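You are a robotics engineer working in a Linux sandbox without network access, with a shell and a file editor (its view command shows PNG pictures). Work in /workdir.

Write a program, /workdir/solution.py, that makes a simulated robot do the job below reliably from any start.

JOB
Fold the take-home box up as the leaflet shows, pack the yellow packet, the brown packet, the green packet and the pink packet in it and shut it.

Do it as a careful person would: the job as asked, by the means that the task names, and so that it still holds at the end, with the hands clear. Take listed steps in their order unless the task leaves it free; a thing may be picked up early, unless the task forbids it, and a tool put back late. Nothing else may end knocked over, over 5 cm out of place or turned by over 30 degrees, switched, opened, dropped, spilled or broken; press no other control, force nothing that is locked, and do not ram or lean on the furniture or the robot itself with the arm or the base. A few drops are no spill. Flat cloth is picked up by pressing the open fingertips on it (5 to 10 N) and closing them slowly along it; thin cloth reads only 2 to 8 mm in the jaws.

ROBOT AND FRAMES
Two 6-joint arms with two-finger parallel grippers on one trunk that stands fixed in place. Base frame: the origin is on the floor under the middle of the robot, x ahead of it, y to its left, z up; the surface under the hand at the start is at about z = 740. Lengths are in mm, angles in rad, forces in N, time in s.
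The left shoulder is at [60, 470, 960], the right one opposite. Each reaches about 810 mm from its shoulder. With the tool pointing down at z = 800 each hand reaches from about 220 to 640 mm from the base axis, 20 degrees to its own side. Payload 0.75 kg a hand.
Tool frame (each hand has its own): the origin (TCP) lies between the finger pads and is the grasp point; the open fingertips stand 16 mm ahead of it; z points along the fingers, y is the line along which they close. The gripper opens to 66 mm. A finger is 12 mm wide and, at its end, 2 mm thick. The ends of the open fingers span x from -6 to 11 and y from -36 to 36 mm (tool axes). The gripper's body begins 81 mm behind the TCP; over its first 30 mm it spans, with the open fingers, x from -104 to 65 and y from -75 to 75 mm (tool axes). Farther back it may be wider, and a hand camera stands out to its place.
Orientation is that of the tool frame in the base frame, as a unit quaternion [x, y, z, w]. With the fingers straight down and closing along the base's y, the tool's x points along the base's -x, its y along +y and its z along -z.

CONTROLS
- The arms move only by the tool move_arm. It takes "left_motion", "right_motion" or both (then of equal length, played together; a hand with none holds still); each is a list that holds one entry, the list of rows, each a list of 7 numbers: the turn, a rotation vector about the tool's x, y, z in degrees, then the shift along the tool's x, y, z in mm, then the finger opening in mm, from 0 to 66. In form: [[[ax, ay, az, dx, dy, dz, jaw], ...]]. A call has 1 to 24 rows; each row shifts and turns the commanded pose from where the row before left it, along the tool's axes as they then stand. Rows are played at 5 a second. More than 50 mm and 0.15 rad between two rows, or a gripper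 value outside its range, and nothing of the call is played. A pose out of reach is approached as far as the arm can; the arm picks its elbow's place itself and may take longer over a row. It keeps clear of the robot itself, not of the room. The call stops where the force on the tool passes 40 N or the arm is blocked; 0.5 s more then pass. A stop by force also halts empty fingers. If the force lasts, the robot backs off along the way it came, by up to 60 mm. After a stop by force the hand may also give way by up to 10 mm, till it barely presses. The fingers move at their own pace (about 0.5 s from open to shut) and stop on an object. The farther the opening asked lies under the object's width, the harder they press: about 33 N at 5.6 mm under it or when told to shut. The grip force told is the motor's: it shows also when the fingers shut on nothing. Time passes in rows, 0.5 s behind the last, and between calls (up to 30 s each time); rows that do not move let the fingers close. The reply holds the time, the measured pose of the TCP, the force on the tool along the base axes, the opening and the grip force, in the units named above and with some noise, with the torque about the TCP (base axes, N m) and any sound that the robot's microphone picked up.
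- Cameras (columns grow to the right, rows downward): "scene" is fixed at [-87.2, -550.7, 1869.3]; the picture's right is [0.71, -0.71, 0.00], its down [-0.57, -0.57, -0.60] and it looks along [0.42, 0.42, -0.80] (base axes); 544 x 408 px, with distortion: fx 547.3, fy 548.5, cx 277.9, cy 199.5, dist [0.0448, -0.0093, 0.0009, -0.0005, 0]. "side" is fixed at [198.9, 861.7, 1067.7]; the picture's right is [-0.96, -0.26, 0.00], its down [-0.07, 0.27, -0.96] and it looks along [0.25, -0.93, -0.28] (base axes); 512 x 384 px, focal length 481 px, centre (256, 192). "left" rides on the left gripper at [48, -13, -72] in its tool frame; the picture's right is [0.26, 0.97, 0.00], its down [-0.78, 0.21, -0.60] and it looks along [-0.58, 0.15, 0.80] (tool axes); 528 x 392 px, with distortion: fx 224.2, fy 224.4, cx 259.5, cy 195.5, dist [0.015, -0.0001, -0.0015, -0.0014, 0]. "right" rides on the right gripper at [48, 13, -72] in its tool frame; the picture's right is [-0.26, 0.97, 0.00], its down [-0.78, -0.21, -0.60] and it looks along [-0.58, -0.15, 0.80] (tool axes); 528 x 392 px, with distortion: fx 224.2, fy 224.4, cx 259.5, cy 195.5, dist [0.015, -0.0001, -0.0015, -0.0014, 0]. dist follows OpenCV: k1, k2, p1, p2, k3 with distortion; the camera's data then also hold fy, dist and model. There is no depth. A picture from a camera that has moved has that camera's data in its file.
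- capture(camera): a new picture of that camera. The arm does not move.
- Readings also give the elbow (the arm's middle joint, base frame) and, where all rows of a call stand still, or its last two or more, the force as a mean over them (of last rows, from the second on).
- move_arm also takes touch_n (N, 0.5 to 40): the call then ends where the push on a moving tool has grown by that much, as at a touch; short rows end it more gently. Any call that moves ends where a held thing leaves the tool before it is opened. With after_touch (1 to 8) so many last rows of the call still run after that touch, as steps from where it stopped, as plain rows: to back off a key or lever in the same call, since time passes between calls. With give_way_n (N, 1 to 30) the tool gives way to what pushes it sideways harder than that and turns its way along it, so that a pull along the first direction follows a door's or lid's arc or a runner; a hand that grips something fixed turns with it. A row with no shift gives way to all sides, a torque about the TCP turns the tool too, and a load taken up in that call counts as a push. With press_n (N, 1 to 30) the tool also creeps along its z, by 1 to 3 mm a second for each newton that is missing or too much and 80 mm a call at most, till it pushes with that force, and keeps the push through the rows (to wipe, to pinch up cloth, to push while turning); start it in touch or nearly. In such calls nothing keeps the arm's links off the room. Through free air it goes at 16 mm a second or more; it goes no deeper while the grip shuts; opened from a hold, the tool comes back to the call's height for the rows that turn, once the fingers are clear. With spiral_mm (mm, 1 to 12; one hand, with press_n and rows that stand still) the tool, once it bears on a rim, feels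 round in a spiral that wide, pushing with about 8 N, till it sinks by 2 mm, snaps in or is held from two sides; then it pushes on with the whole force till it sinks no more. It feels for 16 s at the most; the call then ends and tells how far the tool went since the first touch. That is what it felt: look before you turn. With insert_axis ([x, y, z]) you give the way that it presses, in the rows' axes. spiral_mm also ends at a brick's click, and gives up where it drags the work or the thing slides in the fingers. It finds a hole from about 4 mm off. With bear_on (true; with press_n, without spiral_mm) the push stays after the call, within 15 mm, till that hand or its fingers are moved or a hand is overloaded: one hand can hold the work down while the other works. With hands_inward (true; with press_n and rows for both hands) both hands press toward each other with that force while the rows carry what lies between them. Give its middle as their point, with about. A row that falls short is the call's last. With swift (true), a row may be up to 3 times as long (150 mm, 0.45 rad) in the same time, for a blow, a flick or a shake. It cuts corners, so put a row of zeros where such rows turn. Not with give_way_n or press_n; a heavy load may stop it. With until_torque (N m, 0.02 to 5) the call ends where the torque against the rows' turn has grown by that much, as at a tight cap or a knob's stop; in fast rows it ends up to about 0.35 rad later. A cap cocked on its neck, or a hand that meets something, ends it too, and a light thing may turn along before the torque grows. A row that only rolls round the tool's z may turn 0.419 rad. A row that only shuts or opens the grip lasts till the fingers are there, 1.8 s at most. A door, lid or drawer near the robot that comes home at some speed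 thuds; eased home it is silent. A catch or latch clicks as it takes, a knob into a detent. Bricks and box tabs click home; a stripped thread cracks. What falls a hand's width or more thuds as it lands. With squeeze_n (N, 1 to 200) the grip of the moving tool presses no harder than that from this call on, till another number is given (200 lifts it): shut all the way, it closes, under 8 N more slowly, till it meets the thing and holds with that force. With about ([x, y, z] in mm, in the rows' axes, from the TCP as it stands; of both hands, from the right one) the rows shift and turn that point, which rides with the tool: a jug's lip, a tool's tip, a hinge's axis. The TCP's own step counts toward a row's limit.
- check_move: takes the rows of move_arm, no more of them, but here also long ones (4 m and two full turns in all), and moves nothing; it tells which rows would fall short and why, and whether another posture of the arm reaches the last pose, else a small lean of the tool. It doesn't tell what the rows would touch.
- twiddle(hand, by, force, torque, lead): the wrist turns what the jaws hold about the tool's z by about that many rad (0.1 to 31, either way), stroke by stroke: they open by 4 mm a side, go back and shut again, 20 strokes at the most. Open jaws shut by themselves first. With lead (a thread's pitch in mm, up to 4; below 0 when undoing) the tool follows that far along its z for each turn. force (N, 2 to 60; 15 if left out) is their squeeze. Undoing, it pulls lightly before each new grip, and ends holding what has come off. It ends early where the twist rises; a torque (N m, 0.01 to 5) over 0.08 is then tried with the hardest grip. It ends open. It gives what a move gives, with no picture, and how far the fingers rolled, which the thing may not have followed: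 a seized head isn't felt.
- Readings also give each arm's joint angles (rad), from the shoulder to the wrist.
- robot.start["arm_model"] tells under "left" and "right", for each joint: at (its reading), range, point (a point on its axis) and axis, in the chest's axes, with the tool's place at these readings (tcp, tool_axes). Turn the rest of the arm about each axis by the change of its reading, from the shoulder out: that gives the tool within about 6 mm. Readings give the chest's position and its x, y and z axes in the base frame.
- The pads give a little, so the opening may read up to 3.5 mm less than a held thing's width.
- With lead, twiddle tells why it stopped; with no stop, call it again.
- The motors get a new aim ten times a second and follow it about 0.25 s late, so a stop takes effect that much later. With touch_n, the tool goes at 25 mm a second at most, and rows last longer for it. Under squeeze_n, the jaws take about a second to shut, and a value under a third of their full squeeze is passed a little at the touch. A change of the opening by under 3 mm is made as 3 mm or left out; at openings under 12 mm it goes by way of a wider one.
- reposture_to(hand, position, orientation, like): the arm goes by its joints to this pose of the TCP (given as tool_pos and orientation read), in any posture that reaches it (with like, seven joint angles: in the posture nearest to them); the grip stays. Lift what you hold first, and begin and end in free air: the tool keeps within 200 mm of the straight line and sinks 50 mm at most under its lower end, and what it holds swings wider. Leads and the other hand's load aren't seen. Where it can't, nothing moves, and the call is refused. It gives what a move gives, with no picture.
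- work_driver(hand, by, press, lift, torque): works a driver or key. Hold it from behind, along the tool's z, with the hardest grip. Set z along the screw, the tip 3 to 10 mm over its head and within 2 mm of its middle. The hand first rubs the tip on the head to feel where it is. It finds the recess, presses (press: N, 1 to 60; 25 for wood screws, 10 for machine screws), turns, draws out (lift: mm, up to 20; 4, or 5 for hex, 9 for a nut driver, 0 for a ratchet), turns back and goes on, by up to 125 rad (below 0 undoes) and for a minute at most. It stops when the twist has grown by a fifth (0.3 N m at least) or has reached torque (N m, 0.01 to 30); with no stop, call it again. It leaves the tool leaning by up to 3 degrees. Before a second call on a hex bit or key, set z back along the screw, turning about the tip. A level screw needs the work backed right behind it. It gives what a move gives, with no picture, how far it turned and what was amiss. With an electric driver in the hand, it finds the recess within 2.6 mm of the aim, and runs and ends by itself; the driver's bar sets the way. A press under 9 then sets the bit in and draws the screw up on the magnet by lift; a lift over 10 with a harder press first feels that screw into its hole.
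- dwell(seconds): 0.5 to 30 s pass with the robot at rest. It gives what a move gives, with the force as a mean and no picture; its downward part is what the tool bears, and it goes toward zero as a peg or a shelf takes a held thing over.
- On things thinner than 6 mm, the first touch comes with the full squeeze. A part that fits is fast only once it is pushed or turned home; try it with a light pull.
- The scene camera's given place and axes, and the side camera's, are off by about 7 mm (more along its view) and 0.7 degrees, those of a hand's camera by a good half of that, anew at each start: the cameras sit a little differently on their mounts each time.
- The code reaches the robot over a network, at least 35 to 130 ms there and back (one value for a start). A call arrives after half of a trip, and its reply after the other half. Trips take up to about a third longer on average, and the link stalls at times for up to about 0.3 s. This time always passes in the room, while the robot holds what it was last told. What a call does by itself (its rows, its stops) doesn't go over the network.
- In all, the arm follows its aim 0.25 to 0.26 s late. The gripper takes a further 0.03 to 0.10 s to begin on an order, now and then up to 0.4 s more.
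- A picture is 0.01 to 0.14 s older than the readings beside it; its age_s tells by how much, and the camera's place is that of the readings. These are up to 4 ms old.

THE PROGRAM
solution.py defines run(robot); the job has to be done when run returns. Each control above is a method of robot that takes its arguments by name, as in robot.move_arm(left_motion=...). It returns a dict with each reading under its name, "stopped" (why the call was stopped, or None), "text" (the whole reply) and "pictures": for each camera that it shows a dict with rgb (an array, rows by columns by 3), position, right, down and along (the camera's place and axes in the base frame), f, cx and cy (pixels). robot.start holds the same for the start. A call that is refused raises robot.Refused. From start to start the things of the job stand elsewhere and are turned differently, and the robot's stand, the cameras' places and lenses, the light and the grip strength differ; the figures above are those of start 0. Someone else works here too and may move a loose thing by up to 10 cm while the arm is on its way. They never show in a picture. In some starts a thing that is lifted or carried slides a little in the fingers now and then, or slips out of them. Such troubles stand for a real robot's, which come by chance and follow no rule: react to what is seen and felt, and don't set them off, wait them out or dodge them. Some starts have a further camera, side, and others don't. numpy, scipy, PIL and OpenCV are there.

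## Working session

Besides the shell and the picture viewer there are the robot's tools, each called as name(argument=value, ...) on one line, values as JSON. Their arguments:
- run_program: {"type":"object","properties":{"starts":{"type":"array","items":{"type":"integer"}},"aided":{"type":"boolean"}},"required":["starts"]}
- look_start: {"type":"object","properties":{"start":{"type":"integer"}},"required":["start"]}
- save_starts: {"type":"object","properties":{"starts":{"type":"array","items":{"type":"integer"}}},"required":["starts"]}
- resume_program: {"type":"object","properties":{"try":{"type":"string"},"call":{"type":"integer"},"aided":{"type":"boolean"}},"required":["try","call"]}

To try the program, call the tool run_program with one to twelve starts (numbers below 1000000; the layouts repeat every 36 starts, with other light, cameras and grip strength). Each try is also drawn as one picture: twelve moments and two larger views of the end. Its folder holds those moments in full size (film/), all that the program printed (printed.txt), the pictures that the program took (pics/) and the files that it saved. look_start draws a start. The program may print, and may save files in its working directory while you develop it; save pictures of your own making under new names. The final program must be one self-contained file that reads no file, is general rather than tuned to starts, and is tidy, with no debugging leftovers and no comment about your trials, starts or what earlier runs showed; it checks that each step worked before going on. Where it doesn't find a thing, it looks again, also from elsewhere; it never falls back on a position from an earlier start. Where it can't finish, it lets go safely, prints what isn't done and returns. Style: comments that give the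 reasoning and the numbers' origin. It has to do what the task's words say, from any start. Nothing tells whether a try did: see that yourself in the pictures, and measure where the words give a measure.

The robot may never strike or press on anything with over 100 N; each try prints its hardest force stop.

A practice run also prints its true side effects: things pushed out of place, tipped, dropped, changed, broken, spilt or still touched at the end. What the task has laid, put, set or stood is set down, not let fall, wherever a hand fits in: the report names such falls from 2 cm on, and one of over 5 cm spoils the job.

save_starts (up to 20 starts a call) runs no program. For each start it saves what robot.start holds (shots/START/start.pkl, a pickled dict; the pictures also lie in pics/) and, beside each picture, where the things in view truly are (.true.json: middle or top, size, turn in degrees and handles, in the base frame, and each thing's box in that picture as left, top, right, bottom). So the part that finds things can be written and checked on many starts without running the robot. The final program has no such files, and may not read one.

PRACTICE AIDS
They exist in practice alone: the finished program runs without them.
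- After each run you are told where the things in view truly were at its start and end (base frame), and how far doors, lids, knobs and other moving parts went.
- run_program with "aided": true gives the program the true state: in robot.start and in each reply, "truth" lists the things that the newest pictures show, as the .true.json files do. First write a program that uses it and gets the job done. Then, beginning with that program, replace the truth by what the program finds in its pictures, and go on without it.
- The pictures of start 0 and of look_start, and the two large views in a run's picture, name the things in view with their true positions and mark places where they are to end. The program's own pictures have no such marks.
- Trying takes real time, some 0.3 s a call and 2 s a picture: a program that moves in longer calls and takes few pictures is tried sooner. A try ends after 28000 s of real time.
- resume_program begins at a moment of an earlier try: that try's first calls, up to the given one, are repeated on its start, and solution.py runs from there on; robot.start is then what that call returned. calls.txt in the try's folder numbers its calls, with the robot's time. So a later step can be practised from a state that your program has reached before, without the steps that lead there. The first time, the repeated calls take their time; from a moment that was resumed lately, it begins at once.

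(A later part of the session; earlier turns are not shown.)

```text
truly, at the end (base frame, mm): take-home box middle [369.0, -1.0, 741.0], turned -1.0 degrees; packet middle [277.0, -222.0, 752.0], turned -60.0 degrees; take-home box inside top [369.0, 1.0, 743.0], turned -1.0 degrees; packet middle [472.0, -211.0, 752.0], turned -166.0 degrees; packet middle [598.0, -240.0, 752.0], turned 81.0 degrees; packet middle [483.0, -278.0, 752.0], turned 0.0 degrees; take-home box back wall middle [370.0, 107.0, 741.0], turned to 0.1 degrees (shut 90.0, open 0.0); take-home box right back ear middle [438.0, 84.0, 764.0], turned to 85.3 degrees (shut 90.0, open 0.0); take-home box left back ear middle [302.0, 85.0, 764.0], turned to 85.4 degrees (shut 90.0, open 0.0); take-home box right side middle [462.0, -2.0, 763.0], turned to 87.3 degrees (shut 90.0, open 0.0); take-home box left side middle [277.0, 0.0, 763.0], turned to 88.3 degrees (shut 90.0, open 0.0); take-home box inner wall middle [368.0, -158.0, 742.0], turned to -0.0 degrees (shut 90.0, open 0.0); take-home box wall top middle [368.0, -134.0, 742.0], turned to 0.4 degrees (shut 90.0, open 0.0); take-home box front wall middle [368.0, -109.0, 742.0], turned to 0.2 degrees (shut 90.0, open 0.0); take-home box right front ear middle [434.0, -87.0, 764.0], turned to 85.0 degrees (shut 90.0, open 0.0); take-home box left front ear middle [303.0, -85.0, 764.0], turned to 85.5 degrees (shut 90.0, open 0.0)
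truly, parts that move: take-home box front wall turns from 90 (shut) to 0 (open) degrees: -0 at the start, -0.1 to 0.3 on the way, 0.2 at the end; take-home box wall top turns from 90 (shut) to 0 (open) degrees: -0 at the start, -0 to 0.6 on the way, 0.4 at the end; take-home box right side turns from 90 (shut) to 0 (open) degrees: 0 at the start, 0 to 161 on the way, 87.3 at the end; take-home box inner wall turns from 90 (shut) to 0 (open) degrees: 0 at the start, 0 to 0 on the way, -0 at the end; take-home box right front ear turns from 90 (shut) to 0 (open) degrees: -0 at the start, -78.9 to 149.3 on the way, 85 at the end; take-home box left side turns from 90 (shut) to 0 (open) degrees: 0 at the start, 0 to 158.9 on the way, 88.3 at the end; take-home box back wall turns from 90 (shut) to 0 (open) degrees: -0 at the start, -0.1 to 0.2 on the way, 0.1 at the end; take-home box left front ear turns from 90 (shut) to 0 (open) degrees: -0 at the start, -72.4 to 150.1 on the way, 85.5 at the end
Traceback (most recent call last):
  File "solution.py", line 2526, in run
    _run(s)
    ~~~~^^^
  File "solution.py", line 2349, in run
    job.work()
    ~~~~~~~~^^
  File "solution.py", line 2338, in work
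    action()
    ~~~~~~^^
  File "solution.py", line 1912, in fold_front
    self.prise(right, left, Hinge(PANELS['wall top'].crease, -V, 46.6), across(8, 8), 9, 3.5, 52)
    ~~~~~~~~~~^^^^^^^^^^^^^^^^^^^^^^^^^^^^^^^^^^^^^^^^^^^^^^^^^^^^^^^^^^^^^^^^^^^^^^^^^^^^^^^^^^^
TypeError: Folder.prise() takes 6 positional arguments but 8 were given

calls 256 t444 steps 16 last: fold the front wall | T[369 -1 -0] ns=88 nfe=86 nbe=85 fs=87 ffe=85 fbe=85

start 123: the program ran to its end; ended at 501 s after 297 calls; force stops 0; side effects: take home box is still touched; picture: runs/081_start123/film.png
truly, at the start (base frame, mm): take-home box middle [430.0, 148.0, 741.0], turned 25.0 degrees; packet middle [326.0, -170.0, 752.0], turned -70.0 degrees; take-home box inside top [429.0, 150.0, 743.0], turned 25.0 degrees; packet middle [419.0, -155.0, 752.0], turned -78.0 degrees; packet middle [560.0, -88.0, 752.0], turned -9.0 degrees; packet middle [572.0, -169.0, 752.0], turned -10.0 degrees; take-home box left side middle [327.0, 101.0, 741.0], turned to 0.0 degrees (shut 90.0, open 0.0); take-home box back wall middle [384.0, 246.0, 741.0], turned to -0.0 degrees (shut 90.0, open 0.0); take-home box left back ear middle [282.0, 198.0, 741.0], turned to 0.0 degrees (shut 90.0, open 0.0); take-home box front wall middle [475.0, 50.0, 741.0], turned to -0.0 degrees (shut 90.0, open 0.0); take-home box right side middle [532.0, 196.0, 741.0], turned to 0.0 degrees (shut 90.0, open 0.0); take-home box left front ear middle [374.0, 1.0, 741.0], turned to -0.0 degrees (shut 90.0, open 0.0); take-home box right back ear middle [487.0, 293.0, 741.0], turned to 0.0 degrees (shut 90.0, open 0.0); take-home box wall top middle [486.0, 27.0, 741.0], turned to -0.0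 degrees (shut 90.0, open 0.0); take-home box lid middle [341.0, 340.0, 741.0], turned to 0.0 degrees (shut 90.0, open 0.0); take-home box left lid wing middle [246.0, 299.0, 741.0], turned to 0.0 degrees (shut 90.0, open 0.0)
truly, at the end (base frame, mm): take-home box middle [369.0, 1.0, 741.0], turned 0.0 degrees; packet middle [342.0, -233.0, 752.0], turned -17.0 degrees; take-home box inside top [369.0, 2.0, 743.0], turned 0.0 degrees; packet middle [491.0, -224.0, 752.0], turned -15.0 degrees; packet middle [584.0, -144.0, 752.0], turned 45.0 degrees; packet middle [650.0, -214.0, 752.0], turned 31.0 degrees; take-home box back wall middle [368.0, 109.0, 741.0], turned to 0.1 degrees (shut 90.0, open 0.0); take-home box left back ear middle [301.0, 86.0, 764.0], turned to 85.4 degrees (shut 90.0, open 0.0); take-home box right back ear middle [437.0, 86.0, 764.0], turned to 84.9 degrees (shut 90.0, open 0.0); take-home box left side middle [277.0, 1.0, 763.0], turned to 87.9 degrees (shut 90.0, open 0.0); take-home box right side middle [461.0, 1.0, 763.0], turned to 87.2 degrees (shut 90.0, open 0.0); take-home box inner wall middle [369.0, -157.0, 742.0], turned to 0.0 degrees (shut 90.0, open 0.0); take-home box wall top middle [369.0, -132.0, 742.0], turned to 0.5 degrees (shut 90.0, open 0.0); take-home box front wall middle [369.0, -108.0, 742.0], turned to 0.3 degrees (shut 90.0, open 0.0); take-home box left front ear middle [304.0, -85.0, 764.0], turned to 85.3 degrees (shut 90.0, open 0.0); take-home box right front ear middle [435.0, -85.0, 764.0], turned to 84.4 degrees (shut 90.0, open 0.0)
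truly, parts that move: take-home box left side turns from 90 (shut) to 0 (open) degrees: 0 at the start, 0 to 158.9 on the way, 87.9 at the end; take-home box back wall turns from 90 (shut) to 0 (open) degrees: -0 at the start, -0.5 to 0.5 on the way, 0.1 at the end; take-home box left back ear turns from 90 (shut) to 0 (open) degrees: 0 at the start, -72.6 to 150.6 on the way, 85.4 at the end; take-home box front wall turns from 90 (shut) to 0 (open) degrees: -0 at the start, -0 to 0.7 on the way, 0.3 at the end; take-home box right side turns from 90 (shut) to 0 (open) degrees: 0 at the start, 0 to 160.9 on the way, 87.2 at the end; take-home box left front ear turns from 90 (shut) to 0 (open) degrees: -0 at the start, -72.6 to 150.2 on the way, 85.3 at the end; take-home box right back ear turns from 90 (shut) to 0 (open) degrees: 0 at the start, -78.7 to 149.7 on the way, 84.9 at the end; take-home box wall top turns from 90 (shut) to 0 (open) degrees: -0 at the start, -0 to 0.6 on the way, 0.5 at the end
Traceback (most recent call last):
  File "solution.py", line 2526, in run
    _run(s)
    ~~~~^^^
  File "solution.py", line 2349, in run
    job.work()
    ~~~~~~~~^^
  File "solution.py", line 2338, in work
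    action()
    ~~~~~~^^
  File "solution.py", line 1912, in fold_front
    self.prise(right, left, Hinge(PANELS['wall top'].crease, -V, 46.6), across(8, 8), 9, 3.5, 52)
    ~~~~~~~~~~^^^^^^^^^^^^^^^^^^^^^^^^^^^^^^^^^^^^^^^^^^^^^^^^^^^^^^^^^^^^^^^^^^^^^^^^^^^^^^^^^^^
TypeError: Folder.prise() takes 6 positional arguments but 8 were given

calls 297 t501 steps 19 last: fold the front wall | T[369 1 0] ns=88 nfe=85 nbe=85 fs=87 ffe=84 fbe=85

start 124: the program ran to its end; ended at 422 s after 253 calls; force stops 0; side effects: take home box is still touched; picture: runs/081_start124/film.png
truly, at the start (base frame, mm): take-home box middle [445.0, 35.0, 741.0], turned -3.0 degrees; packet middle [361.0, -191.0, 754.0], turned -117.0 degrees; take-home box inside top [445.0, 37.0, 743.0], turned -3.0 degrees; packet middle [337.0, -320.0, 752.0], turned 179.0 degrees; packet middle [443.0, -235.0, 752.0], turned -90.0 degrees; packet middle [524.0, -201.0, 752.0], turned -121.0 degrees; take-home box left side middle [332.0, 40.0, 741.0], turned to 0.0 degrees (shut 90.0, open 0.0); take-home box left back ear middle [337.0, 148.0, 741.0], turned to 0.0 degrees (shut 90.0, open 0.0); take-home box back wall middle [450.0, 143.0, 741.0], turned to -0.0 degrees (shut 90.0, open 0.0); take-home box left front ear middle [327.0, -70.0, 741.0], turned to -0.0 degrees (shut 90.0, open 0.0); take-home box front wall middle [440.0, -73.0, 741.0], turned to -0.0 degrees (shut 90.0, open 0.0); take-home box left lid wing middle [352.0, 254.0, 741.0], turned to 0.0 degrees (shut 90.0, open 0.0); take-home box wall top middle [439.0, -98.0, 741.0], turned to -0.0 degrees (shut 90.0, open 0.0); take-home box lid middle [455.0, 246.0, 741.0], turned to 0.0 degrees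 (shut 90.0, open 0.0); take-home box right side middle [558.0, 30.0, 741.0], turned to -0.0 degrees (shut 90.0, open 0.0); take-home box inner wall middle [438.0, -122.0, 741.0], turned to -0.0 degrees (shut 90.0, open 0.0)
truly, at the end (base frame, mm): take-home box middle [379.0, -3.0, 741.0], turned 0.0 degrees; packet middle [335.0, -230.0, 752.0], turned 165.0 degrees; take-home box inside top [379.0, -1.0, 743.0], turned 0.0 degrees; packet middle [337.0, -320.0, 752.0], turned 179.0 degrees; packet middle [476.0, -309.0, 752.0], turned -31.0 degrees; packet middle [524.0, -201.0, 752.0], turned -121.0 degrees; take-home box back wall middle [379.0, 105.0, 741.0], turned to 0.2 degrees (shut 90.0, open 0.0); take-home box left back ear middle [311.0, 82.0, 764.0], turned to 85.5 degrees (shut 90.0, open 0.0); take-home box right back ear middle [447.0, 82.0, 764.0], turned to 84.7 degrees (shut 90.0, open 0.0); take-home box left side middle [287.0, -3.0, 763.0], turned to 88.1 degrees (shut 90.0, open 0.0); take-home box right side middle [472.0, -3.0, 763.0], turned to 86.9 degrees (shut 90.0, open 0.0); take-home box inner wall middle [380.0, -161.0, 742.0], turned to 0.1 degrees (shut 90.0, open 0.0); take-home box wall top middle [379.0, -136.0, 742.0], turned to 0.2 degrees (shut 90.0, open 0.0); take-home box front wall middle [379.0, -111.0, 742.0], turned to 0.6 degrees (shut 90.0, open 0.0); take-home box left front ear middle [314.0, -89.0, 764.0], turned to 85.2 degrees (shut 90.0, open 0.0); take-home box right front ear middle [445.0, -89.0, 764.0], turned to 85.1 degrees (shut 90.0, open 0.0)
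truly, parts that move: take-home box left side turns from 90 (shut) to 0 (open) degrees: 0 at the start, 0 to 158 on the way, 88.1 at the end; take-home box left back ear turns from 90 (shut) to 0 (open) degrees: 0 at the start, -69.7 to 150.6 on the way, 85.5 at the end; take-home box back wall turns from 90 (shut) to 0 (open) degrees: -0 at the start, -0.8 to 0.5 on the way, 0.2 at the end; take-home box left front ear turns from 90 (shut) to 0 (open) degrees: -0 at the start, -69.7 to 150.1 on the way, 85.2 at the end; take-home box front wall turns from 90 (shut) to 0 (open) degrees: -0 at the start, -0 to 0.8 on the way, 0.6 at the end; take-home box left lid wing turns from 90 (shut) to 0 (open) degrees: 0 at the start, 0 to 0.3 on the way, 0.3 at the end; take-home box wall top turns from 90 (shut) to 0 (open) degrees: -0 at the start, -0 to 0.3 on the way, 0.2 at the end; take-home box lid turns from 90 (shut) to 0 (open) degrees: 0 at the start, -0.2 to 0.1 on the way, -0.1 at the end
Trouble when trying to move the green packet aside: stopped in row 3 (right hand): the held thing left the tool; the commanded pose is now the measured one
Traceback (most recent call last):
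  File "solution.py", line 2526, in run
    _run(s)
    ~~~~^^^
  File "solution.py", line 2349, in run
    job.work()
    ~~~~~~~~^^
  File "solution.py", line 2338, in work
    action()
    ~~~~~~^^
  File "solution.py", line 1912, in fold_front
    self.prise(right, left, Hinge(PANELS['wall top'].crease, -V, 46.6), across(8, 8), 9, 3.5, 52)
    ~~~~~~~~~~^^^^^^^^^^^^^^^^^^^^^^^^^^^^^^^^^^^^^^^^^^^^^^^^^^^^^^^^^^^^^^^^^^^^^^^^^^^^^^^^^^^
TypeError: Folder.prise() takes 6 positional arguments but 8 were given

calls 253 t422 steps 16 last: fold the front wall | T[379 -3 0] ns=88 nfe=85 nbe=86 fs=87 ffe=85 fbe=85

start 125: the program ran to its end; ended at 441 s after 264 calls; force stops 0; side effects: take home box is still touched; picture: runs/081_start125/film.png
truly, at the start (base frame, mm): take-home box middle [421.0, 106.0, 741.0], turned -12.0 degrees; packet middle [312.0, -153.0, 752.0], turned 104.0 degrees; take-home box inside top [422.0, 108.0, 743.0], turned -12.0 degrees; packet middle [559.0, -153.0, 752.0], turned -91.0 degrees; packet middle [493.0, -135.0, 752.0], turned -89.0 degrees; packet middle [646.0, -153.0, 752.0], turned 106.0 degrees; take-home box left side middle [311.0, 131.0, 741.0], turned to 0.0 degrees (shut 90.0, open 0.0); take-home box left front ear middle [287.0, 23.0, 741.0], turned to -0.0 degrees (shut 90.0, open 0.0); take-home box left back ear middle [334.0, 236.0, 741.0], turned to 0.0 degrees (shut 90.0, open 0.0); take-home box front wall middle [398.0, 1.0, 741.0], turned to -0.0 degrees (shut 90.0, open 0.0); take-home box back wall middle [444.0, 212.0, 741.0], turned to -0.0 degrees (shut 90.0, open 0.0); take-home box inner wall middle [388.0, -48.0, 741.0], turned to 0.0 degrees (shut 90.0, open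 0.0); take-home box wall top middle [393.0, -24.0, 741.0], turned to -0.0 degrees (shut 90.0, open 0.0); take-home box right side middle [532.0, 82.0, 741.0], turned to 0.0 degrees (shut 90.0, open 0.0); take-home box left lid wing middle [366.0, 338.0, 741.0], turned to 0.0 degrees (shut 90.0, open 0.0); take-home box right front ear middle [508.0, -25.0, 741.0], turned to -0.0 degrees (shut 90.0, open 0.0)
truly, at the end (base frame, mm): take-home box middle [381.0, 0.0, 741.0], turned 1.0 degrees; packet middle [346.0, -233.0, 752.0], turned 180.0 degrees; take-home box inside top [381.0, 2.0, 743.0], turned 1.0 degrees; packet middle [561.0, -244.0, 752.0], turned -180.0 degrees; packet middle [569.0, -134.0, 752.0], turned -105.0 degrees; packet middle [646.0, -153.0, 752.0], turned 106.0 degrees; take-home box back wall middle [379.0, 108.0, 741.0], turned to 0.1 degrees (shut 90.0, open 0.0); take-home box left back ear middle [312.0, 84.0, 764.0], turned to 85.4 degrees (shut 90.0, open 0.0); take-home box right back ear middle [448.0, 86.0, 764.0], turned to 84.4 degrees (shut 90.0, open 0.0); take-home box left side middle [288.0, -1.0, 763.0], turned to 87.7 degrees (shut 90.0, open 0.0); take-home box right side middle [474.0, 1.0, 763.0], turned to 86.3 degrees (shut 90.0, open 0.0); take-home box inner wall middle [383.0, -158.0, 743.0], turned to -0.0 degrees (shut 90.0, open 0.0); take-home box wall top middle [382.0, -133.0, 742.0], turned to 0.6 degrees (shut 90.0, open 0.0); take-home box front wall middle [382.0, -108.0, 742.0], turned to 0.9 degrees (shut 90.0, open 0.0); take-home box left front ear middle [316.0, -87.0, 764.0], turned to 84.8 degrees (shut 90.0, open 0.0); take-home box right front ear middle [448.0, -85.0, 765.0], turned to 84.4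 degrees (shut 90.0, open 0.0)
truly, parts that move: take-home box left side turns from 90 (shut) to 0 (open) degrees: 0 at the start, 0 to 159.1 on the way, 87.7 at the end; take-home box left front ear turns from 90 (shut) to 0 (open) degrees: -0 at the start, -73 to 149.3 on the way, 84.8 at the end; take-home box left back ear turns from 90 (shut) to 0 (open) degrees: 0 at the start, -72.9 to 150.6 on the way, 85.4 at the end; take-home box front wall turns from 90 (shut) to 0 (open) degrees: -0 at the start, -0.1 to 1.5 on the way, 0.9 at the end; take-home box back wall turns from 90 (shut) to 0 (open) degrees: -0 at the start, -1.2 to 0.2 on the way, 0.1 at the end; take-home box inner wall turns from 90 (shut) to 0 (open) degrees: 0 at the start, 0 to 0 on the way, -0 at the end; take-home box wall top turns from 90 (shut) to 0 (open) degrees: -0 at the start, -0 to 0.8 on the way, 0.6 at the end; take-home box right side turns from 90 (shut) to 0 (open) degrees: 0 at the start, 0 to 160.9 on the way, 86.3 at the end
Traceback (most recent call last):
  File "solution.py", line 2526, in run
    _run(s)
    ~~~~^^^
  File "solution.py", line 2349, in run
    job.work()
    ~~~~~~~~^^
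  File "solution.py", line 2338, in work
    action()
    ~~~~~~^^
  File "solution.py", line 1912, in fold_front
    self.prise(right, left, Hinge(PANELS['wall top'].crease, -V, 46.6), across(8, 8), 9, 3.5, 52)
    ~~~~~~~~~~^^^^^^^^^^^^^^^^^^^^^^^^^^^^^^^^^^^^^^^^^^^^^^^^^^^^^^^^^^^^^^^^^^^^^^^^^^^^^^^^^^^
TypeError: Folder.prise() takes 6 positional arguments but 8 were given

calls 264 t441 steps 17 last: fold the front wall | T[381 0 1] ns=88 nfe=85 nbe=85 fs=86 ffe=84 fbe=84

start 126: the program ran to its end; ended at 391 s after 237 calls; force stops 0; side effects: take home box is still touched; picture: runs/081_start126/film.png
truly, at the start (base frame, mm): take-home box middle [384.0, -4.0, 741.0], turned -4.0 degrees; packet middle [295.0, -275.0, 752.0], turned -87.0 degrees; take-home box inside top [384.0, -2.0, 743.0], turned -4.0 degrees; packet middle [611.0, -213.0, 752.0], turned 65.0 degrees; packet middle [407.0, -200.0, 754.0], turned 147.0 degrees; packet middle [518.0, -262.0, 752.0], turned -101.0 degrees; take-home box left side middle [271.0, 5.0, 741.0], turned to 0.0 degrees (shut 90.0, open 0.0); take-home box left back ear middle [279.0, 112.0, 741.0], turned to 0.0 degrees (shut 90.0, open 0.0); take-home box left front ear middle [263.0, -105.0, 741.0], turned to -0.0 degrees (shut 90.0, open 0.0); take-home box back wall middle [392.0, 104.0, 741.0], turned to 0.0 degrees (shut 90.0, open 0.0); take-home box front wall middle [376.0, -112.0, 741.0], turned to -0.0 degrees (shut 90.0, open 0.0); take-home box wall top middle [374.0, -137.0, 741.0], turned to -0.0 degrees (shut 90.0, open 0.0); take-home box inner wall middle [372.0, -161.0, 741.0], turned to -0.0 degrees (shut 90.0, open 0.0); take-home box right side middle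 [497.0, -13.0, 741.0], turned to 0.0 degrees (shut 90.0, open 0.0); take-home box left lid wing middle [297.0, 217.0, 741.0], turned to 0.0 degrees (shut 90.0, open 0.0); take-home box lid middle [400.0, 207.0, 741.0], turned to 0.0 degrees (shut 90.0, open 0.0)
truly, at the end (base frame, mm): take-home box middle [372.0, -2.0, 741.0], turned 1.0 degrees; packet middle [295.0, -275.0, 752.0], turned -87.0 degrees; take-home box inside top [372.0, 0.0, 743.0], turned 1.0 degrees; packet middle [611.0, -213.0, 752.0], turned 65.0 degrees; packet middle [399.0, -233.0, 752.0], turned -180.0 degrees; packet middle [518.0, -262.0, 752.0], turned -101.0 degrees; take-home box back wall middle [370.0, 106.0, 741.0], turned to 0.1 degrees (shut 90.0, open 0.0); take-home box left back ear middle [302.0, 82.0, 764.0], turned to 85.5 degrees (shut 90.0, open 0.0); take-home box right back ear middle [439.0, 85.0, 764.0], turned to 84.3 degrees (shut 90.0, open 0.0); take-home box left side middle [279.0, -3.0, 763.0], turned to 86.7 degrees (shut 90.0, open 0.0); take-home box right side middle [464.0, -1.0, 763.0], turned to 87.6 degrees (shut 90.0, open 0.0); take-home box inner wall middle [374.0, -160.0, 742.0], turned to -0.0 degrees (shut 90.0, open 0.0); take-home box wall top middle [374.0, -135.0, 742.0], turned to 0.3 degrees (shut 90.0, open 0.0); take-home box front wall middle [373.0, -110.0, 742.0], turned to 0.6 degrees (shut 90.0, open 0.0); take-home box left front ear middle [307.0, -89.0, 764.0], turned to 84.5 degrees (shut 90.0, open 0.0); take-home box right front ear middle [438.0, -86.0, 764.0], turned to 85.1 degrees (shut 90.0, open 0.0)
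truly, parts that move: take-home box left side turns from 90 (shut) to 0 (open) degrees: 0 at the start, 0 to 159.4 on the way, 86.7 at the end; take-home box left back ear turns from 90 (shut) to 0 (open) degrees: 0 at the start, -74 to 150.7 on the way, 85.5 at the end; take-home box left front ear turns from 90 (shut) to 0 (open) degrees: -0 at the start, -74.1 to 148.9 on the way, 84.5 at the end; take-home box back wall turns from 90 (shut) to 0 (open) degrees: 0 at the start, -0.9 to 0.2 on the way, 0.1 at the end; take-home box front wall turns from 90 (shut) to 0 (open) degrees: -0 at the start, -0 to 0.8 on the way, 0.6 at the end; take-home box wall top turns from 90 (shut) to 0 (open) degrees: -0 at the start, -0 to 0.3 on the way, 0.3 at the end; take-home box inner wall turns from 90 (shut) to 0 (open) degrees: -0 at the start, -0 to -0 on the way, -0 at the end; take-home box right side turns from 90 (shut) to 0 (open) degrees: 0 at the start, 0 to 160.6 on the way, 87.6 at the end
Traceback (most recent call last):
  File "solution.py", line 2526, in run
    _run(s)
    ~~~~^^^
  File "solution.py", line 2349, in run
    job.work()
    ~~~~~~~~^^
  File "solution.py", line 2338, in work
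    action()
    ~~~~~~^^
  File "solution.py", line 1912, in fold_front
    self.prise(right, left, Hinge(PANELS['wall top'].crease, -V, 46.6), across(8, 8), 9, 3.5, 52)
    ~~~~~~~~~~^^^^^^^^^^^^^^^^^^^^^^^^^^^^^^^^^^^^^^^^^^^^^^^^^^^^^^^^^^^^^^^^^^^^^^^^^^^^^^^^^^^
TypeError: Folder.prise() takes 6 positional arguments but 8 were given

calls 237 t390 steps 14 last: fold the front wall | T[372 -2 1] ns=87 nfe=84 nbe=86 fs=88 ffe=85 fbe=84

start 127: the program ran to its end; ended at 399 s after 237 calls; force stops 0; side effects: take home box is still touched; picture: runs/081_start127/film.png
truly, at the start (base frame, mm): take-home box middle [405.0, 61.0, 742.0], turned 6.0 degrees; packet middle [414.0, -310.0, 752.0], turned -65.0 degrees; take-home box inside top [405.0, 62.0, 743.0], turned 6.0 degrees; packet middle [279.0, -321.0, 752.0], turned -93.0 degrees; packet middle [328.0, -194.0, 752.0], turned -174.0 degrees; packet middle [535.0, -212.0, 752.0], turned -46.0 degrees; take-home box left side middle [292.0, 48.0, 742.0], turned to -0.0 degrees (shut 90.0, open 0.0); take-home box left front ear middle [305.0, -62.0, 742.0], turned to -0.0 degrees (shut 90.0, open 0.0); take-home box front wall middle [417.0, -47.0, 742.0], turned to -0.0 degrees (shut 90.0, open 0.0); take-home box wall top middle [420.0, -72.0, 742.0], turned to 0.0 degrees (shut 90.0, open 0.0); take-home box inner wall middle [422.0, -96.0, 742.0], turned to 0.0 degrees (shut 90.0, open 0.0); take-home box left back ear middle [281.0, 155.0, 742.0], turned to 0.0 degrees (shut 90.0, open 0.0); take-home box back wall middle [393.0, 168.0, 742.0], turned to -0.1 degrees (shut 90.0, open 0.0); take-home box right side middle [517.0, 73.0, 742.0], turned to -0.0 degrees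 (shut 90.0, open 0.0); take-home box right front ear middle [529.0, -36.0, 742.0], turned to -0.0 degrees (shut 90.0, open 0.0); take-home box left lid wing middle [278.0, 262.0, 741.0], turned to 0.0 degrees (shut 90.0, open 0.0)
truly, at the end (base frame, mm): take-home box middle [381.0, 2.0, 741.0], turned 0.0 degrees; packet middle [414.0, -310.0, 752.0], turned -65.0 degrees; take-home box inside top [381.0, 4.0, 743.0], turned 0.0 degrees; packet middle [279.0, -321.0, 752.0], turned -93.0 degrees; packet middle [352.0, -323.0, 752.0], turned 105.0 degrees; packet middle [529.0, -215.0, 752.0], turned 0.0 degrees; take-home box back wall middle [381.0, 111.0, 741.0], turned to 0.1 degrees (shut 90.0, open 0.0); take-home box left back ear middle [312.0, 88.0, 765.0], turned to 84.9 degrees (shut 90.0, open 0.0); take-home box right back ear middle [449.0, 88.0, 764.0], turned to 85.3 degrees (shut 90.0, open 0.0); take-home box left side middle [288.0, 2.0, 763.0], turned to 85.9 degrees (shut 90.0, open 0.0); take-home box right side middle [474.0, 3.0, 763.0], turned to 86.1 degrees (shut 90.0, open 0.0); take-home box inner wall middle [382.0, -155.0, 742.0], turned to 0.0 degrees (shut 90.0, open 0.0); take-home box wall top middle [382.0, -131.0, 742.0], turned to 0.9 degrees (shut 90.0, open 0.0); take-home box front wall middle [381.0, -106.0, 742.0], turned to 0.2 degrees (shut 90.0, open 0.0); take-home box left front ear middle [315.0, -83.0, 765.0], turned to 84.9 degrees (shut 90.0, open 0.0); take-home box right front ear middle [447.0, -83.0, 765.0], turned to 84.4 degrees (shut 90.0, open 0.0)
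truly, parts that move: take-home box left side turns from 90 (shut) to 0 (open) degrees: -0 at the start, -0 to 157.6 on the way, 85.9 at the end; take-home box left front ear turns from 90 (shut) to 0 (open) degrees: -0 at the start, -68.3 to 149.4 on the way, 84.9 at the end; take-home box front wall turns from 90 (shut) to 0 (open) degrees: -0 at the start, -0.2 to 0.3 on the way, 0.2 at the end; take-home box wall top turns from 90 (shut) to 0 (open) degrees: 0 at the start, 0 to 1.1 on the way, 0.9 at the end; take-home box inner wall turns from 90 (shut) to 0 (open) degrees: 0 at the start, 0 to 0.1 on the way, 0 at the end; take-home box left back ear turns from 90 (shut) to 0 (open) degrees: 0 at the start, -68.3 to 149.5 on the way, 84.9 at the end; take-home box back wall turns from 90 (shut) to 0 (open) degrees: -0.1 at the start, -0.5 to 0.5 on the way, 0.1 at the end; take-home box right side turns from 90 (shut) to 0 (open) degrees: -0 at the start, -0 to 160.6 on the way, 86.1 at the end
Traceback (most recent call last):
  File "solution.py", line 2526, in run
    _run(s)
    ~~~~^^^
  File "solution.py", line 2349, in run
    job.work()
    ~~~~~~~~^^
  File "solution.py", line 2338, in work
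    action()
    ~~~~~~^^
  File "solution.py", line 1912, in fold_front
    self.prise(right, left, Hinge(PANELS['wall top'].crease, -V, 46.6), across(8, 8), 9, 3.5, 52)
    ~~~~~~~~~~^^^^^^^^^^^^^^^^^^^^^^^^^^^^^^^^^^^^^^^^^^^^^^^^^^^^^^^^^^^^^^^^^^^^^^^^^^^^^^^^^^^
TypeError: Folder.prise() takes 6 positional arguments but 8 were given

calls 237 t399 steps 15 last: fold the front wall | T[381 2 0] ns=86 nfe=85 nbe=85 fs=86 ffe=84 fbe=85

start 128: the program ran to its end; ended at 393 s after 224 calls; force stops 0; side effects: take home box is still touched; picture: runs/081_start128/film.png
truly, at the start (base frame, mm): take-home box middle [392.0, 44.0, 741.0], turned 4.0 degrees; packet middle [287.0, -279.0, 752.0], turned 111.0 degrees; take-home box inside top [392.0, 46.0, 743.0], turned 4.0 degrees; packet middle [634.0, -286.0, 752.0], turned 125.0 degrees; packet middle [405.0, -251.0, 752.0], turned 139.0 degrees; packet middle [524.0, -243.0, 752.0], turned -102.0 degrees; take-home box left side middle [279.0, 36.0, 741.0], turned to 0.0 degrees (shut 90.0, open 0.0); take-home box back wall middle [385.0, 152.0, 741.0], turned to -0.0 degrees (shut 90.0, open 0.0); take-home box left back ear middle [272.0, 144.0, 741.0], turned to 0.0 degrees (shut 90.0, open 0.0); take-home box front wall middle [400.0, -64.0, 741.0], turned to -0.0 degrees (shut 90.0, open 0.0); take-home box left front ear middle [287.0, -74.0, 741.0], turned to -0.0 degrees (shut 90.0, open 0.0); take-home box wall top middle [401.0, -89.0, 741.0], turned to -0.0 degrees (shut 90.0, open 0.0); take-home box right side middle [505.0, 52.0, 741.0], turned to 0.0 degrees (shut 90.0, open 0.0); take-home box inner wall middle [403.0, -113.0, 741.0], turned to 0.0 degrees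 (shut 90.0, open 0.0); take-home box right back ear middle [498.0, 159.0, 741.0], turned to 0.0 degrees (shut 90.0, open 0.0); take-home box right front ear middle [513.0, -58.0, 741.0], turned to -0.0 degrees (shut 90.0, open 0.0)
truly, at the end (base frame, mm): take-home box middle [379.0, 3.0, 741.0], turned 1.0 degrees; packet middle [287.0, -279.0, 752.0], turned 111.0 degrees; take-home box inside top [379.0, 4.0, 743.0], turned 1.0 degrees; packet middle [634.0, -286.0, 752.0], turned 125.0 degrees; packet middle [404.0, -250.0, 752.0], turned -165.0 degrees; packet middle [524.0, -243.0, 752.0], turned -102.0 degrees; take-home box back wall middle [376.0, 111.0, 741.0], turned to 0.1 degrees (shut 90.0, open 0.0); take-home box left back ear middle [308.0, 86.0, 764.0], turned to 85.8 degrees (shut 90.0, open 0.0); take-home box right back ear middle [445.0, 90.0, 764.0], turned to 84.6 degrees (shut 90.0, open 0.0); take-home box left side middle [286.0, 0.0, 763.0], turned to 87.1 degrees (shut 90.0, open 0.0); take-home box right side middle [471.0, 5.0, 763.0], turned to 87.1 degrees (shut 90.0, open 0.0); take-home box inner wall middle [382.0, -155.0, 743.0], turned to -0.0 degrees (shut 90.0, open 0.0); take-home box wall top middle [382.0, -131.0, 742.0], turned to 0.4 degrees (shut 90.0, open 0.0); take-home box front wall middle [381.0, -106.0, 742.0], turned to 0.6 degrees (shut 90.0, open 0.0); take-home box left front ear middle [315.0, -85.0, 764.0], turned to 84.8 degrees (shut 90.0, open 0.0); take-home box right front ear middle [446.0, -81.0, 764.0], turned to 84.9 degrees (shut 90.0, open 0.0)
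truly, parts that move: take-home box left side turns from 90 (shut) to 0 (open) degrees: 0 at the start, 0 to 158.8 on the way, 87.1 at the end; take-home box back wall turns from 90 (shut) to 0 (open) degrees: -0 at the start, -1.1 to 0.2 on the way, 0.1 at the end; take-home box left back ear turns from 90 (shut) to 0 (open) degrees: 0 at the start, -72 to 150.7 on the way, 85.8 at the end; take-home box front wall turns from 90 (shut) to 0 (open) degrees: -0 at the start, -0.1 to 0.9 on the way, 0.6 at the end; take-home box left front ear turns from 90 (shut) to 0 (open) degrees: -0 at the start, -72.1 to 149.1 on the way, 84.8 at the end; take-home box wall top turns from 90 (shut) to 0 (open) degrees: -0 at the start, -0 to 0.6 on the way, 0.4 at the end; take-home box right side turns from 90 (shut) to 0 (open) degrees: 0 at the start, 0 to 160.6 on the way, 87.1 at the end; take-home box inner wall turns from 90 (shut) to 0 (open) degrees: 0 at the start, 0 to 0 on the way, -0 at the end
Traceback (most recent call last):
  File "solution.py", line 2526, in run
    _run(s)
    ~~~~^^^
  File "solution.py", line 2349, in run
    job.work()
    ~~~~~~~~^^
  File "solution.py", line 2338, in work
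    action()
    ~~~~~~^^
  File "solution.py", line 1912, in fold_front
    self.prise(right, left, Hinge(PANELS['wall top'].crease, -V, 46.6), across(8, 8), 9, 3.5, 52)
    ~~~~~~~~~~^^^^^^^^^^^^^^^^^^^^^^^^^^^^^^^^^^^^^^^^^^^^^^^^^^^^^^^^^^^^^^^^^^^^^^^^^^^^^^^^^^^
TypeError: Folder.prise() takes 6 positional arguments but 8 were given

calls 224 t393 steps 14 last: fold the front wall | T[379 3 1] ns=87 nfe=85 nbe=86 fs=87 ffe=85 fbe=85

start 129: the program ran to its end; ended at 468 s after 289 calls; force stops 0; side effects: take home box is still touched; picture: runs/081_start129/film.png
truly, at the start (base frame, mm): take-home box middle [380.0, 170.0, 742.0], turned 8.0 degrees; packet middle [290.0, -170.0, 752.0], turned -111.0 degrees; take-home box inside top [380.0, 172.0, 743.0], turned 8.0 degrees; packet middle [380.0, -223.0, 752.0], turned -77.0 degrees; packet middle [475.0, -117.0, 752.0], turned -94.0 degrees; packet middle [584.0, -160.0, 752.0], turned 111.0 degrees; take-home box left front ear middle [285.0, 45.0, 742.0], turned to -0.0 degrees (shut 90.0, open 0.0); take-home box left side middle [268.0, 154.0, 742.0], turned to -0.0 degrees (shut 90.0, open 0.0); take-home box front wall middle [396.0, 63.0, 742.0], turned to -0.0 degrees (shut 90.0, open 0.0); take-home box wall top middle [400.0, 39.0, 742.0], turned to 0.0 degrees (shut 90.0, open 0.0); take-home box inner wall middle [403.0, 14.0, 742.0], turned to 0.0 degrees (shut 90.0, open 0.0); take-home box left back ear middle [253.0, 260.0, 742.0], turned to 0.0 degrees (shut 90.0, open 0.0); take-home box back wall middle [364.0, 277.0, 742.0], turned to -0.1 degrees (shut 90.0, open 0.0); take-home box right front ear middle [508.0, 78.0, 742.0], turned to -0.0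 degrees (shut 90.0, open 0.0); take-home box right side middle [492.0, 187.0, 742.0], turned to -0.0 degrees (shut 90.0, open 0.0); take-home box left lid wing middle [247.0, 367.0, 741.0], turned to 0.0 degrees (shut 90.0, open 0.0)
truly, at the end (base frame, mm): take-home box middle [372.0, -2.0, 741.0], turned 1.0 degrees; packet middle [279.0, -212.0, 752.0], turned -46.0 degrees; take-home box inside top [372.0, -1.0, 743.0], turned 1.0 degrees; packet middle [380.0, -260.0, 752.0], turned -135.0 degrees; packet middle [487.0, -226.0, 752.0], turned -135.0 degrees; packet middle [584.0, -160.0, 752.0], turned 111.0 degrees; take-home box back wall middle [371.0, 106.0, 741.0], turned to 0.1 degrees (shut 90.0, open 0.0); take-home box left back ear middle [303.0, 82.0, 764.0], turned to 85.6 degrees (shut 90.0, open 0.0); take-home box right back ear middle [439.0, 84.0, 764.0], turned to 83.8 degrees (shut 90.0, open 0.0); take-home box left side middle [280.0, -4.0, 763.0], turned to 87.3 degrees (shut 90.0, open 0.0); take-home box right side middle [465.0, -1.0, 763.0], turned to 87.0 degrees (shut 90.0, open 0.0); take-home box inner wall middle [374.0, -160.0, 743.0], turned to -0.0 degrees (shut 90.0, open 0.0); take-home box wall top middle [374.0, -135.0, 742.0], turned to 0.6 degrees (shut 90.0, open 0.0); take-home box front wall middle [374.0, -111.0, 742.0], turned to 0.9 degrees (shut 90.0, open 0.0); take-home box left front ear middle [308.0, -88.0, 764.0], turned to 85.5 degrees (shut 90.0, open 0.0); take-home box right front ear middle [439.0, -87.0, 764.0], turned to 84.8 degrees (shut 90.0, open 0.0)
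truly, parts that move: take-home box left front ear turns from 90 (shut) to 0 (open) degrees: -0 at the start, -69 to 150 on the way, 85.5 at the end; take-home box left side turns from 90 (shut) to 0 (open) degrees: -0 at the start, -0 to 157.8 on the way, 87.3 at the end; take-home box front wall turns from 90 (shut) to 0 (open) degrees: -0 at the start, -0.1 to 1.5 on the way, 0.9 at the end; take-home box wall top turns from 90 (shut) to 0 (open) degrees: 0 at the start, 0 to 0.7 on the way, 0.6 at the end; take-home box inner wall turns from 90 (shut) to 0 (open) degrees: 0 at the start, 0 to 0 on the way, -0 at the end; take-home box left back ear turns from 90 (shut) to 0 (open) degrees: 0 at the start, -69 to 150.8 on the way, 85.6 at the end; take-home box back wall turns from 90 (shut) to 0 (open) degrees: -0.1 at the start, -1.2 to 0.3 on the way, 0.1 at the end; take-home box right front ear turns from 90 (shut) to 0 (open) degrees: -0 at the start, -78.9 to 149.4 on the way, 84.8 at the end
Traceback (most recent call last):
  File "solution.py", line 2526, in run
    _run(s)
    ~~~~^^^
  File "solution.py", line 2349, in run
    job.work()
    ~~~~~~~~^^
  File "solution.py", line 2338, in work
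    action()
    ~~~~~~^^
  File "solution.py", line 1912, in fold_front
    self.prise(right, left, Hinge(PANELS['wall top'].crease, -V, 46.6), across(8, 8), 9, 3.5, 52)
    ~~~~~~~~~~^^^^^^^^^^^^^^^^^^^^^^^^^^^^^^^^^^^^^^^^^^^^^^^^^^^^^^^^^^^^^^^^^^^^^^^^^^^^^^^^^^^
TypeError: Folder.prise() takes 6 positional arguments but 8 were given

calls 289 t468 steps 18 last: fold the front wall | T[372 -2 1] ns=87 nfe=86 nbe=86 fs=87 ffe=85 fbe=84

start 130: the program ran to its end; ended at 402 s after 235 calls; force stops 0; side effects: take home box is still touched; picture: runs/081_start130/film.png
truly, at the start (base frame, mm): take-home box middle [427.0, 50.0, 741.0], turned -12.0 degrees; packet middle [309.0, -151.0, 754.0], turned 92.0 degrees; take-home box inside top [427.0, 52.0, 743.0], turned -12.0 degrees; packet middle [399.0, -266.0, 752.0], turned -73.0 degrees; packet middle [606.0, -234.0, 752.0], turned 103.0 degrees; packet middle [506.0, -240.0, 752.0], turned 74.0 degrees; take-home box left side middle [316.0, 75.0, 741.0], turned to 0.0 degrees (shut 90.0, open 0.0); take-home box left back ear middle [340.0, 180.0, 741.0], turned to 0.0 degrees (shut 90.0, open 0.0); take-home box left front ear middle [293.0, -33.0, 741.0], turned to 0.0 degrees (shut 90.0, open 0.0); take-home box back wall middle [450.0, 156.0, 741.0], turned to -0.0 degrees (shut 90.0, open 0.0); take-home box front wall middle [404.0, -56.0, 741.0], turned to -0.0 degrees (shut 90.0, open 0.0); take-home box wall top middle [398.0, -80.0, 741.0], turned to -0.0 degrees (shut 90.0, open 0.0); take-home box inner wall middle [393.0, -104.0, 741.0], turned to -0.0 degrees (shut 90.0, open 0.0); take-home box right side middle [537.0, 26.0, 741.0], turned to -0.0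 degrees (shut 90.0, open 0.0); take-home box left lid wing middle [372.0, 282.0, 741.0], turned to 0.0 degrees (shut 90.0, open 0.0); take-home box lid middle [472.0, 256.0, 741.0], turned to 0.0 degrees (shut 90.0, open 0.0)
truly, at the end (base frame, mm): take-home box middle [378.0, -3.0, 741.0], turned -1.0 degrees; packet middle [307.0, -267.0, 752.0], turned 74.0 degrees; take-home box inside top [378.0, -1.0, 743.0], turned -1.0 degrees; packet middle [409.0, -261.0, 752.0], turned -135.0 degrees; packet middle [606.0, -234.0, 752.0], turned 103.0 degrees; packet middle [506.0, -240.0, 752.0], turned 74.0 degrees; take-home box back wall middle [379.0, 106.0, 741.0], turned to 0.1 degrees (shut 90.0, open 0.0); take-home box right back ear middle [447.0, 82.0, 764.0], turned to 84.7 degrees (shut 90.0, open 0.0); take-home box left back ear middle [311.0, 83.0, 764.0], turned to 85.2 degrees (shut 90.0, open 0.0); take-home box right side middle [471.0, -4.0, 763.0], turned to 86.2 degrees (shut 90.0, open 0.0); take-home box left side middle [285.0, -1.0, 763.0], turned to 87.8 degrees (shut 90.0, open 0.0); take-home box inner wall middle [376.0, -160.0, 743.0], turned to 0.0 degrees (shut 90.0, open 0.0); take-home box wall top middle [376.0, -136.0, 742.0], turned to 0.9 degrees (shut 90.0, open 0.0); take-home box front wall middle [376.0, -111.0, 742.0], turned to 0.6 degrees (shut 90.0, open 0.0); take-home box left front ear middle [311.0, -87.0, 764.0], turned to 85.0 degrees (shut 90.0, open 0.0); take-home box right front ear middle [443.0, -89.0, 765.0], turned to 84.2 degrees (shut 90.0, open 0.0)
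truly, parts that move: take-home box left side turns from 90 (shut) to 0 (open) degrees: 0 at the start, 0 to 159.6 on the way, 87.8 at the end; take-home box left back ear turns from 90 (shut) to 0 (open) degrees: 0 at the start, -74.9 to 149.6 on the way, 85.2 at the end; take-home box left front ear turns from 90 (shut) to 0 (open) degrees: 0 at the start, -74.9 to 149.5 on the way, 85 at the end; take-home box back wall turns from 90 (shut) to 0 (open) degrees: -0 at the start, -1 to 1.1 on the way, 0.1 at the end; take-home box front wall turns from 90 (shut) to 0 (open) degrees: -0 at the start, -0.1 to 0.8 on the way, 0.6 at the end; take-home box wall top turns from 90 (shut) to 0 (open) degrees: -0 at the start, -0 to 1.1 on the way, 0.9 at the end; take-home box inner wall turns from 90 (shut) to 0 (open) degrees: -0 at the start, -0 to 0.1 on the way, 0 at the end; take-home box right side turns from 90 (shut) to 0 (open) degrees: -0 at the start, -0 to 160.6 on the way, 86.2 at the end
Traceback (most recent call last):
  File "solution.py", line 2526, in run
    _run(s)
    ~~~~^^^
  File "solution.py", line 2349, in run
    job.work()
    ~~~~~~~~^^
  File "solution.py", line 2338, in work
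    action()
    ~~~~~~^^
  File "solution.py", line 1912, in fold_front
    self.prise(right, left, Hinge(PANELS['wall top'].crease, -V, 46.6), across(8, 8), 9, 3.5, 52)
    ~~~~~~~~~~^^^^^^^^^^^^^^^^^^^^^^^^^^^^^^^^^^^^^^^^^^^^^^^^^^^^^^^^^^^^^^^^^^^^^^^^^^^^^^^^^^^
TypeError: Folder.prise() takes 6 positional arguments but 8 were given

calls 235 t402 steps 15 last: fold the front wall | T[378 -3 -1] ns=88 nfe=85 nbe=85 fs=86 ffe=84 fbe=85

start 131: the program ran to its end; ended at 454 s after 277 calls; force stops 0; side effects: take home box is still touched; picture: runs/081_start131/film.png
truly, at the start (base frame, mm): take-home box middle [448.0, 146.0, 742.0], turned -14.0 degrees; packet middle [300.0, -123.0, 752.0], turned -83.0 degrees; take-home box inside top [448.0, 148.0, 743.0], turned -14.0 degrees; packet middle [390.0, -150.0, 752.0], turned -62.0 degrees; packet middle [546.0, -128.0, 752.0], turned -120.0 degrees; packet middle [641.0, -145.0, 752.0], turned -98.0 degrees; take-home box left side middle [338.0, 173.0, 742.0], turned to -0.0 degrees (shut 90.0, open 0.0); take-home box left front ear middle [312.0, 66.0, 742.0], turned to -0.0 degrees (shut 90.0, open 0.0); take-home box front wall middle [422.0, 41.0, 742.0], turned to -0.0 degrees (shut 90.0, open 0.0); take-home box wall top middle [416.0, 17.0, 742.0], turned to 0.0 degrees (shut 90.0, open 0.0); take-home box left back ear middle [363.0, 277.0, 742.0], turned to 0.0 degrees (shut 90.0, open 0.0); take-home box inner wall middle [411.0, -7.0, 742.0], turned to 0.0 degrees (shut 90.0, open 0.0); take-home box back wall middle [473.0, 251.0, 742.0], turned to -0.1 degrees (shut 90.0, open 0.0); take-home box right side middle [558.0, 120.0, 742.0], turned to -0.0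 degrees (shut 90.0, open 0.0); take-home box right front ear middle [532.0, 12.0, 742.0], turned to -0.0 degrees (shut 90.0, open 0.0); take-home box left lid wing middle [397.0, 379.0, 741.0], turned to 0.0 degrees (shut 90.0, open 0.0)
truly, at the end (base frame, mm): take-home box middle [381.0, 3.0, 741.0], turned 0.0 degrees; packet middle [348.0, -229.0, 752.0], turned -178.0 degrees; take-home box inside top [381.0, 4.0, 743.0], turned 0.0 degrees; packet middle [528.0, -242.0, 752.0], turned 0.0 degrees; packet middle [581.0, -121.0, 752.0], turned -104.0 degrees; packet middle [641.0, -145.0, 752.0], turned -98.0 degrees; take-home box back wall middle [381.0, 111.0, 741.0], turned to 0.1 degrees (shut 90.0, open 0.0); take-home box left back ear middle [314.0, 88.0, 763.0], turned to 85.1 degrees (shut 90.0, open 0.0); take-home box right back ear middle [450.0, 88.0, 765.0], turned to 85.0 degrees (shut 90.0, open 0.0); take-home box left side middle [289.0, 3.0, 763.0], turned to 88.7 degrees (shut 90.0, open 0.0); take-home box right side middle [475.0, 3.0, 763.0], turned to 85.5 degrees (shut 90.0, open 0.0); take-home box inner wall middle [381.0, -155.0, 743.0], turned to -0.0 degrees (shut 90.0, open 0.0); take-home box wall top middle [381.0, -131.0, 742.0], turned to 0.7 degrees (shut 90.0, open 0.0); take-home box front wall middle [381.0, -106.0, 742.0], turned to 0.7 degrees (shut 90.0, open 0.0); take-home box left front ear middle [316.0, -83.0, 764.0], turned to 85.6 degrees (shut 90.0, open 0.0); take-home box right front ear middle [448.0, -83.0, 765.0], turned to 84.4 degrees (shut 90.0, open 0.0)
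truly, parts that move: take-home box left side turns from 90 (shut) to 0 (open) degrees: -0 at the start, -0 to 157.5 on the way, 88.7 at the end; take-home box left front ear turns from 90 (shut) to 0 (open) degrees: -0 at the start, -67.8 to 150.6 on the way, 85.6 at the end; take-home box front wall turns from 90 (shut) to 0 (open) degrees: -0 at the start, -0.1 to 0.9 on the way, 0.7 at the end; take-home box wall top turns from 90 (shut) to 0 (open) degrees: 0 at the start, 0 to 0.8 on the way, 0.7 at the end; take-home box left back ear turns from 90 (shut) to 0 (open) degrees: 0 at the start, -67.8 to 150 on the way, 85.1 at the end; take-home box inner wall turns from 90 (shut) to 0 (open) degrees: 0 at the start, 0 to 0 on the way, -0 at the end; take-home box back wall turns from 90 (shut) to 0 (open) degrees: -0.1 at the start, -0.8 to 1 on the way, 0.1 at the end; take-home box right side turns from 90 (shut) to 0 (open) degrees: -0 at the start, -0 to 160.8 on the way, 85.5 at the end
Traceback (most recent call last):
  File "solution.py", line 2526, in run
    _run(s)
    ~~~~^^^
  File "solution.py", line 2349, in run
    job.work()
    ~~~~~~~~^^
  File "solution.py", line 2338, in work
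    action()
    ~~~~~~^^
  File "solution.py", line 1912, in fold_front
    self.prise(right, left, Hinge(PANELS['wall top'].crease, -V, 46.6), across(8, 8), 9, 3.5, 52)
    ~~~~~~~~~~^^^^^^^^^^^^^^^^^^^^^^^^^^^^^^^^^^^^^^^^^^^^^^^^^^^^^^^^^^^^^^^^^^^^^^^^^^^^^^^^^^^
TypeError: Folder.prise() takes 6 positional arguments but 8 were given

calls 277 t453 steps 17 last: fold the front wall | T[381 3 0] ns=89 nfe=86 nbe=85 fs=86 ffe=84 fbe=85
```

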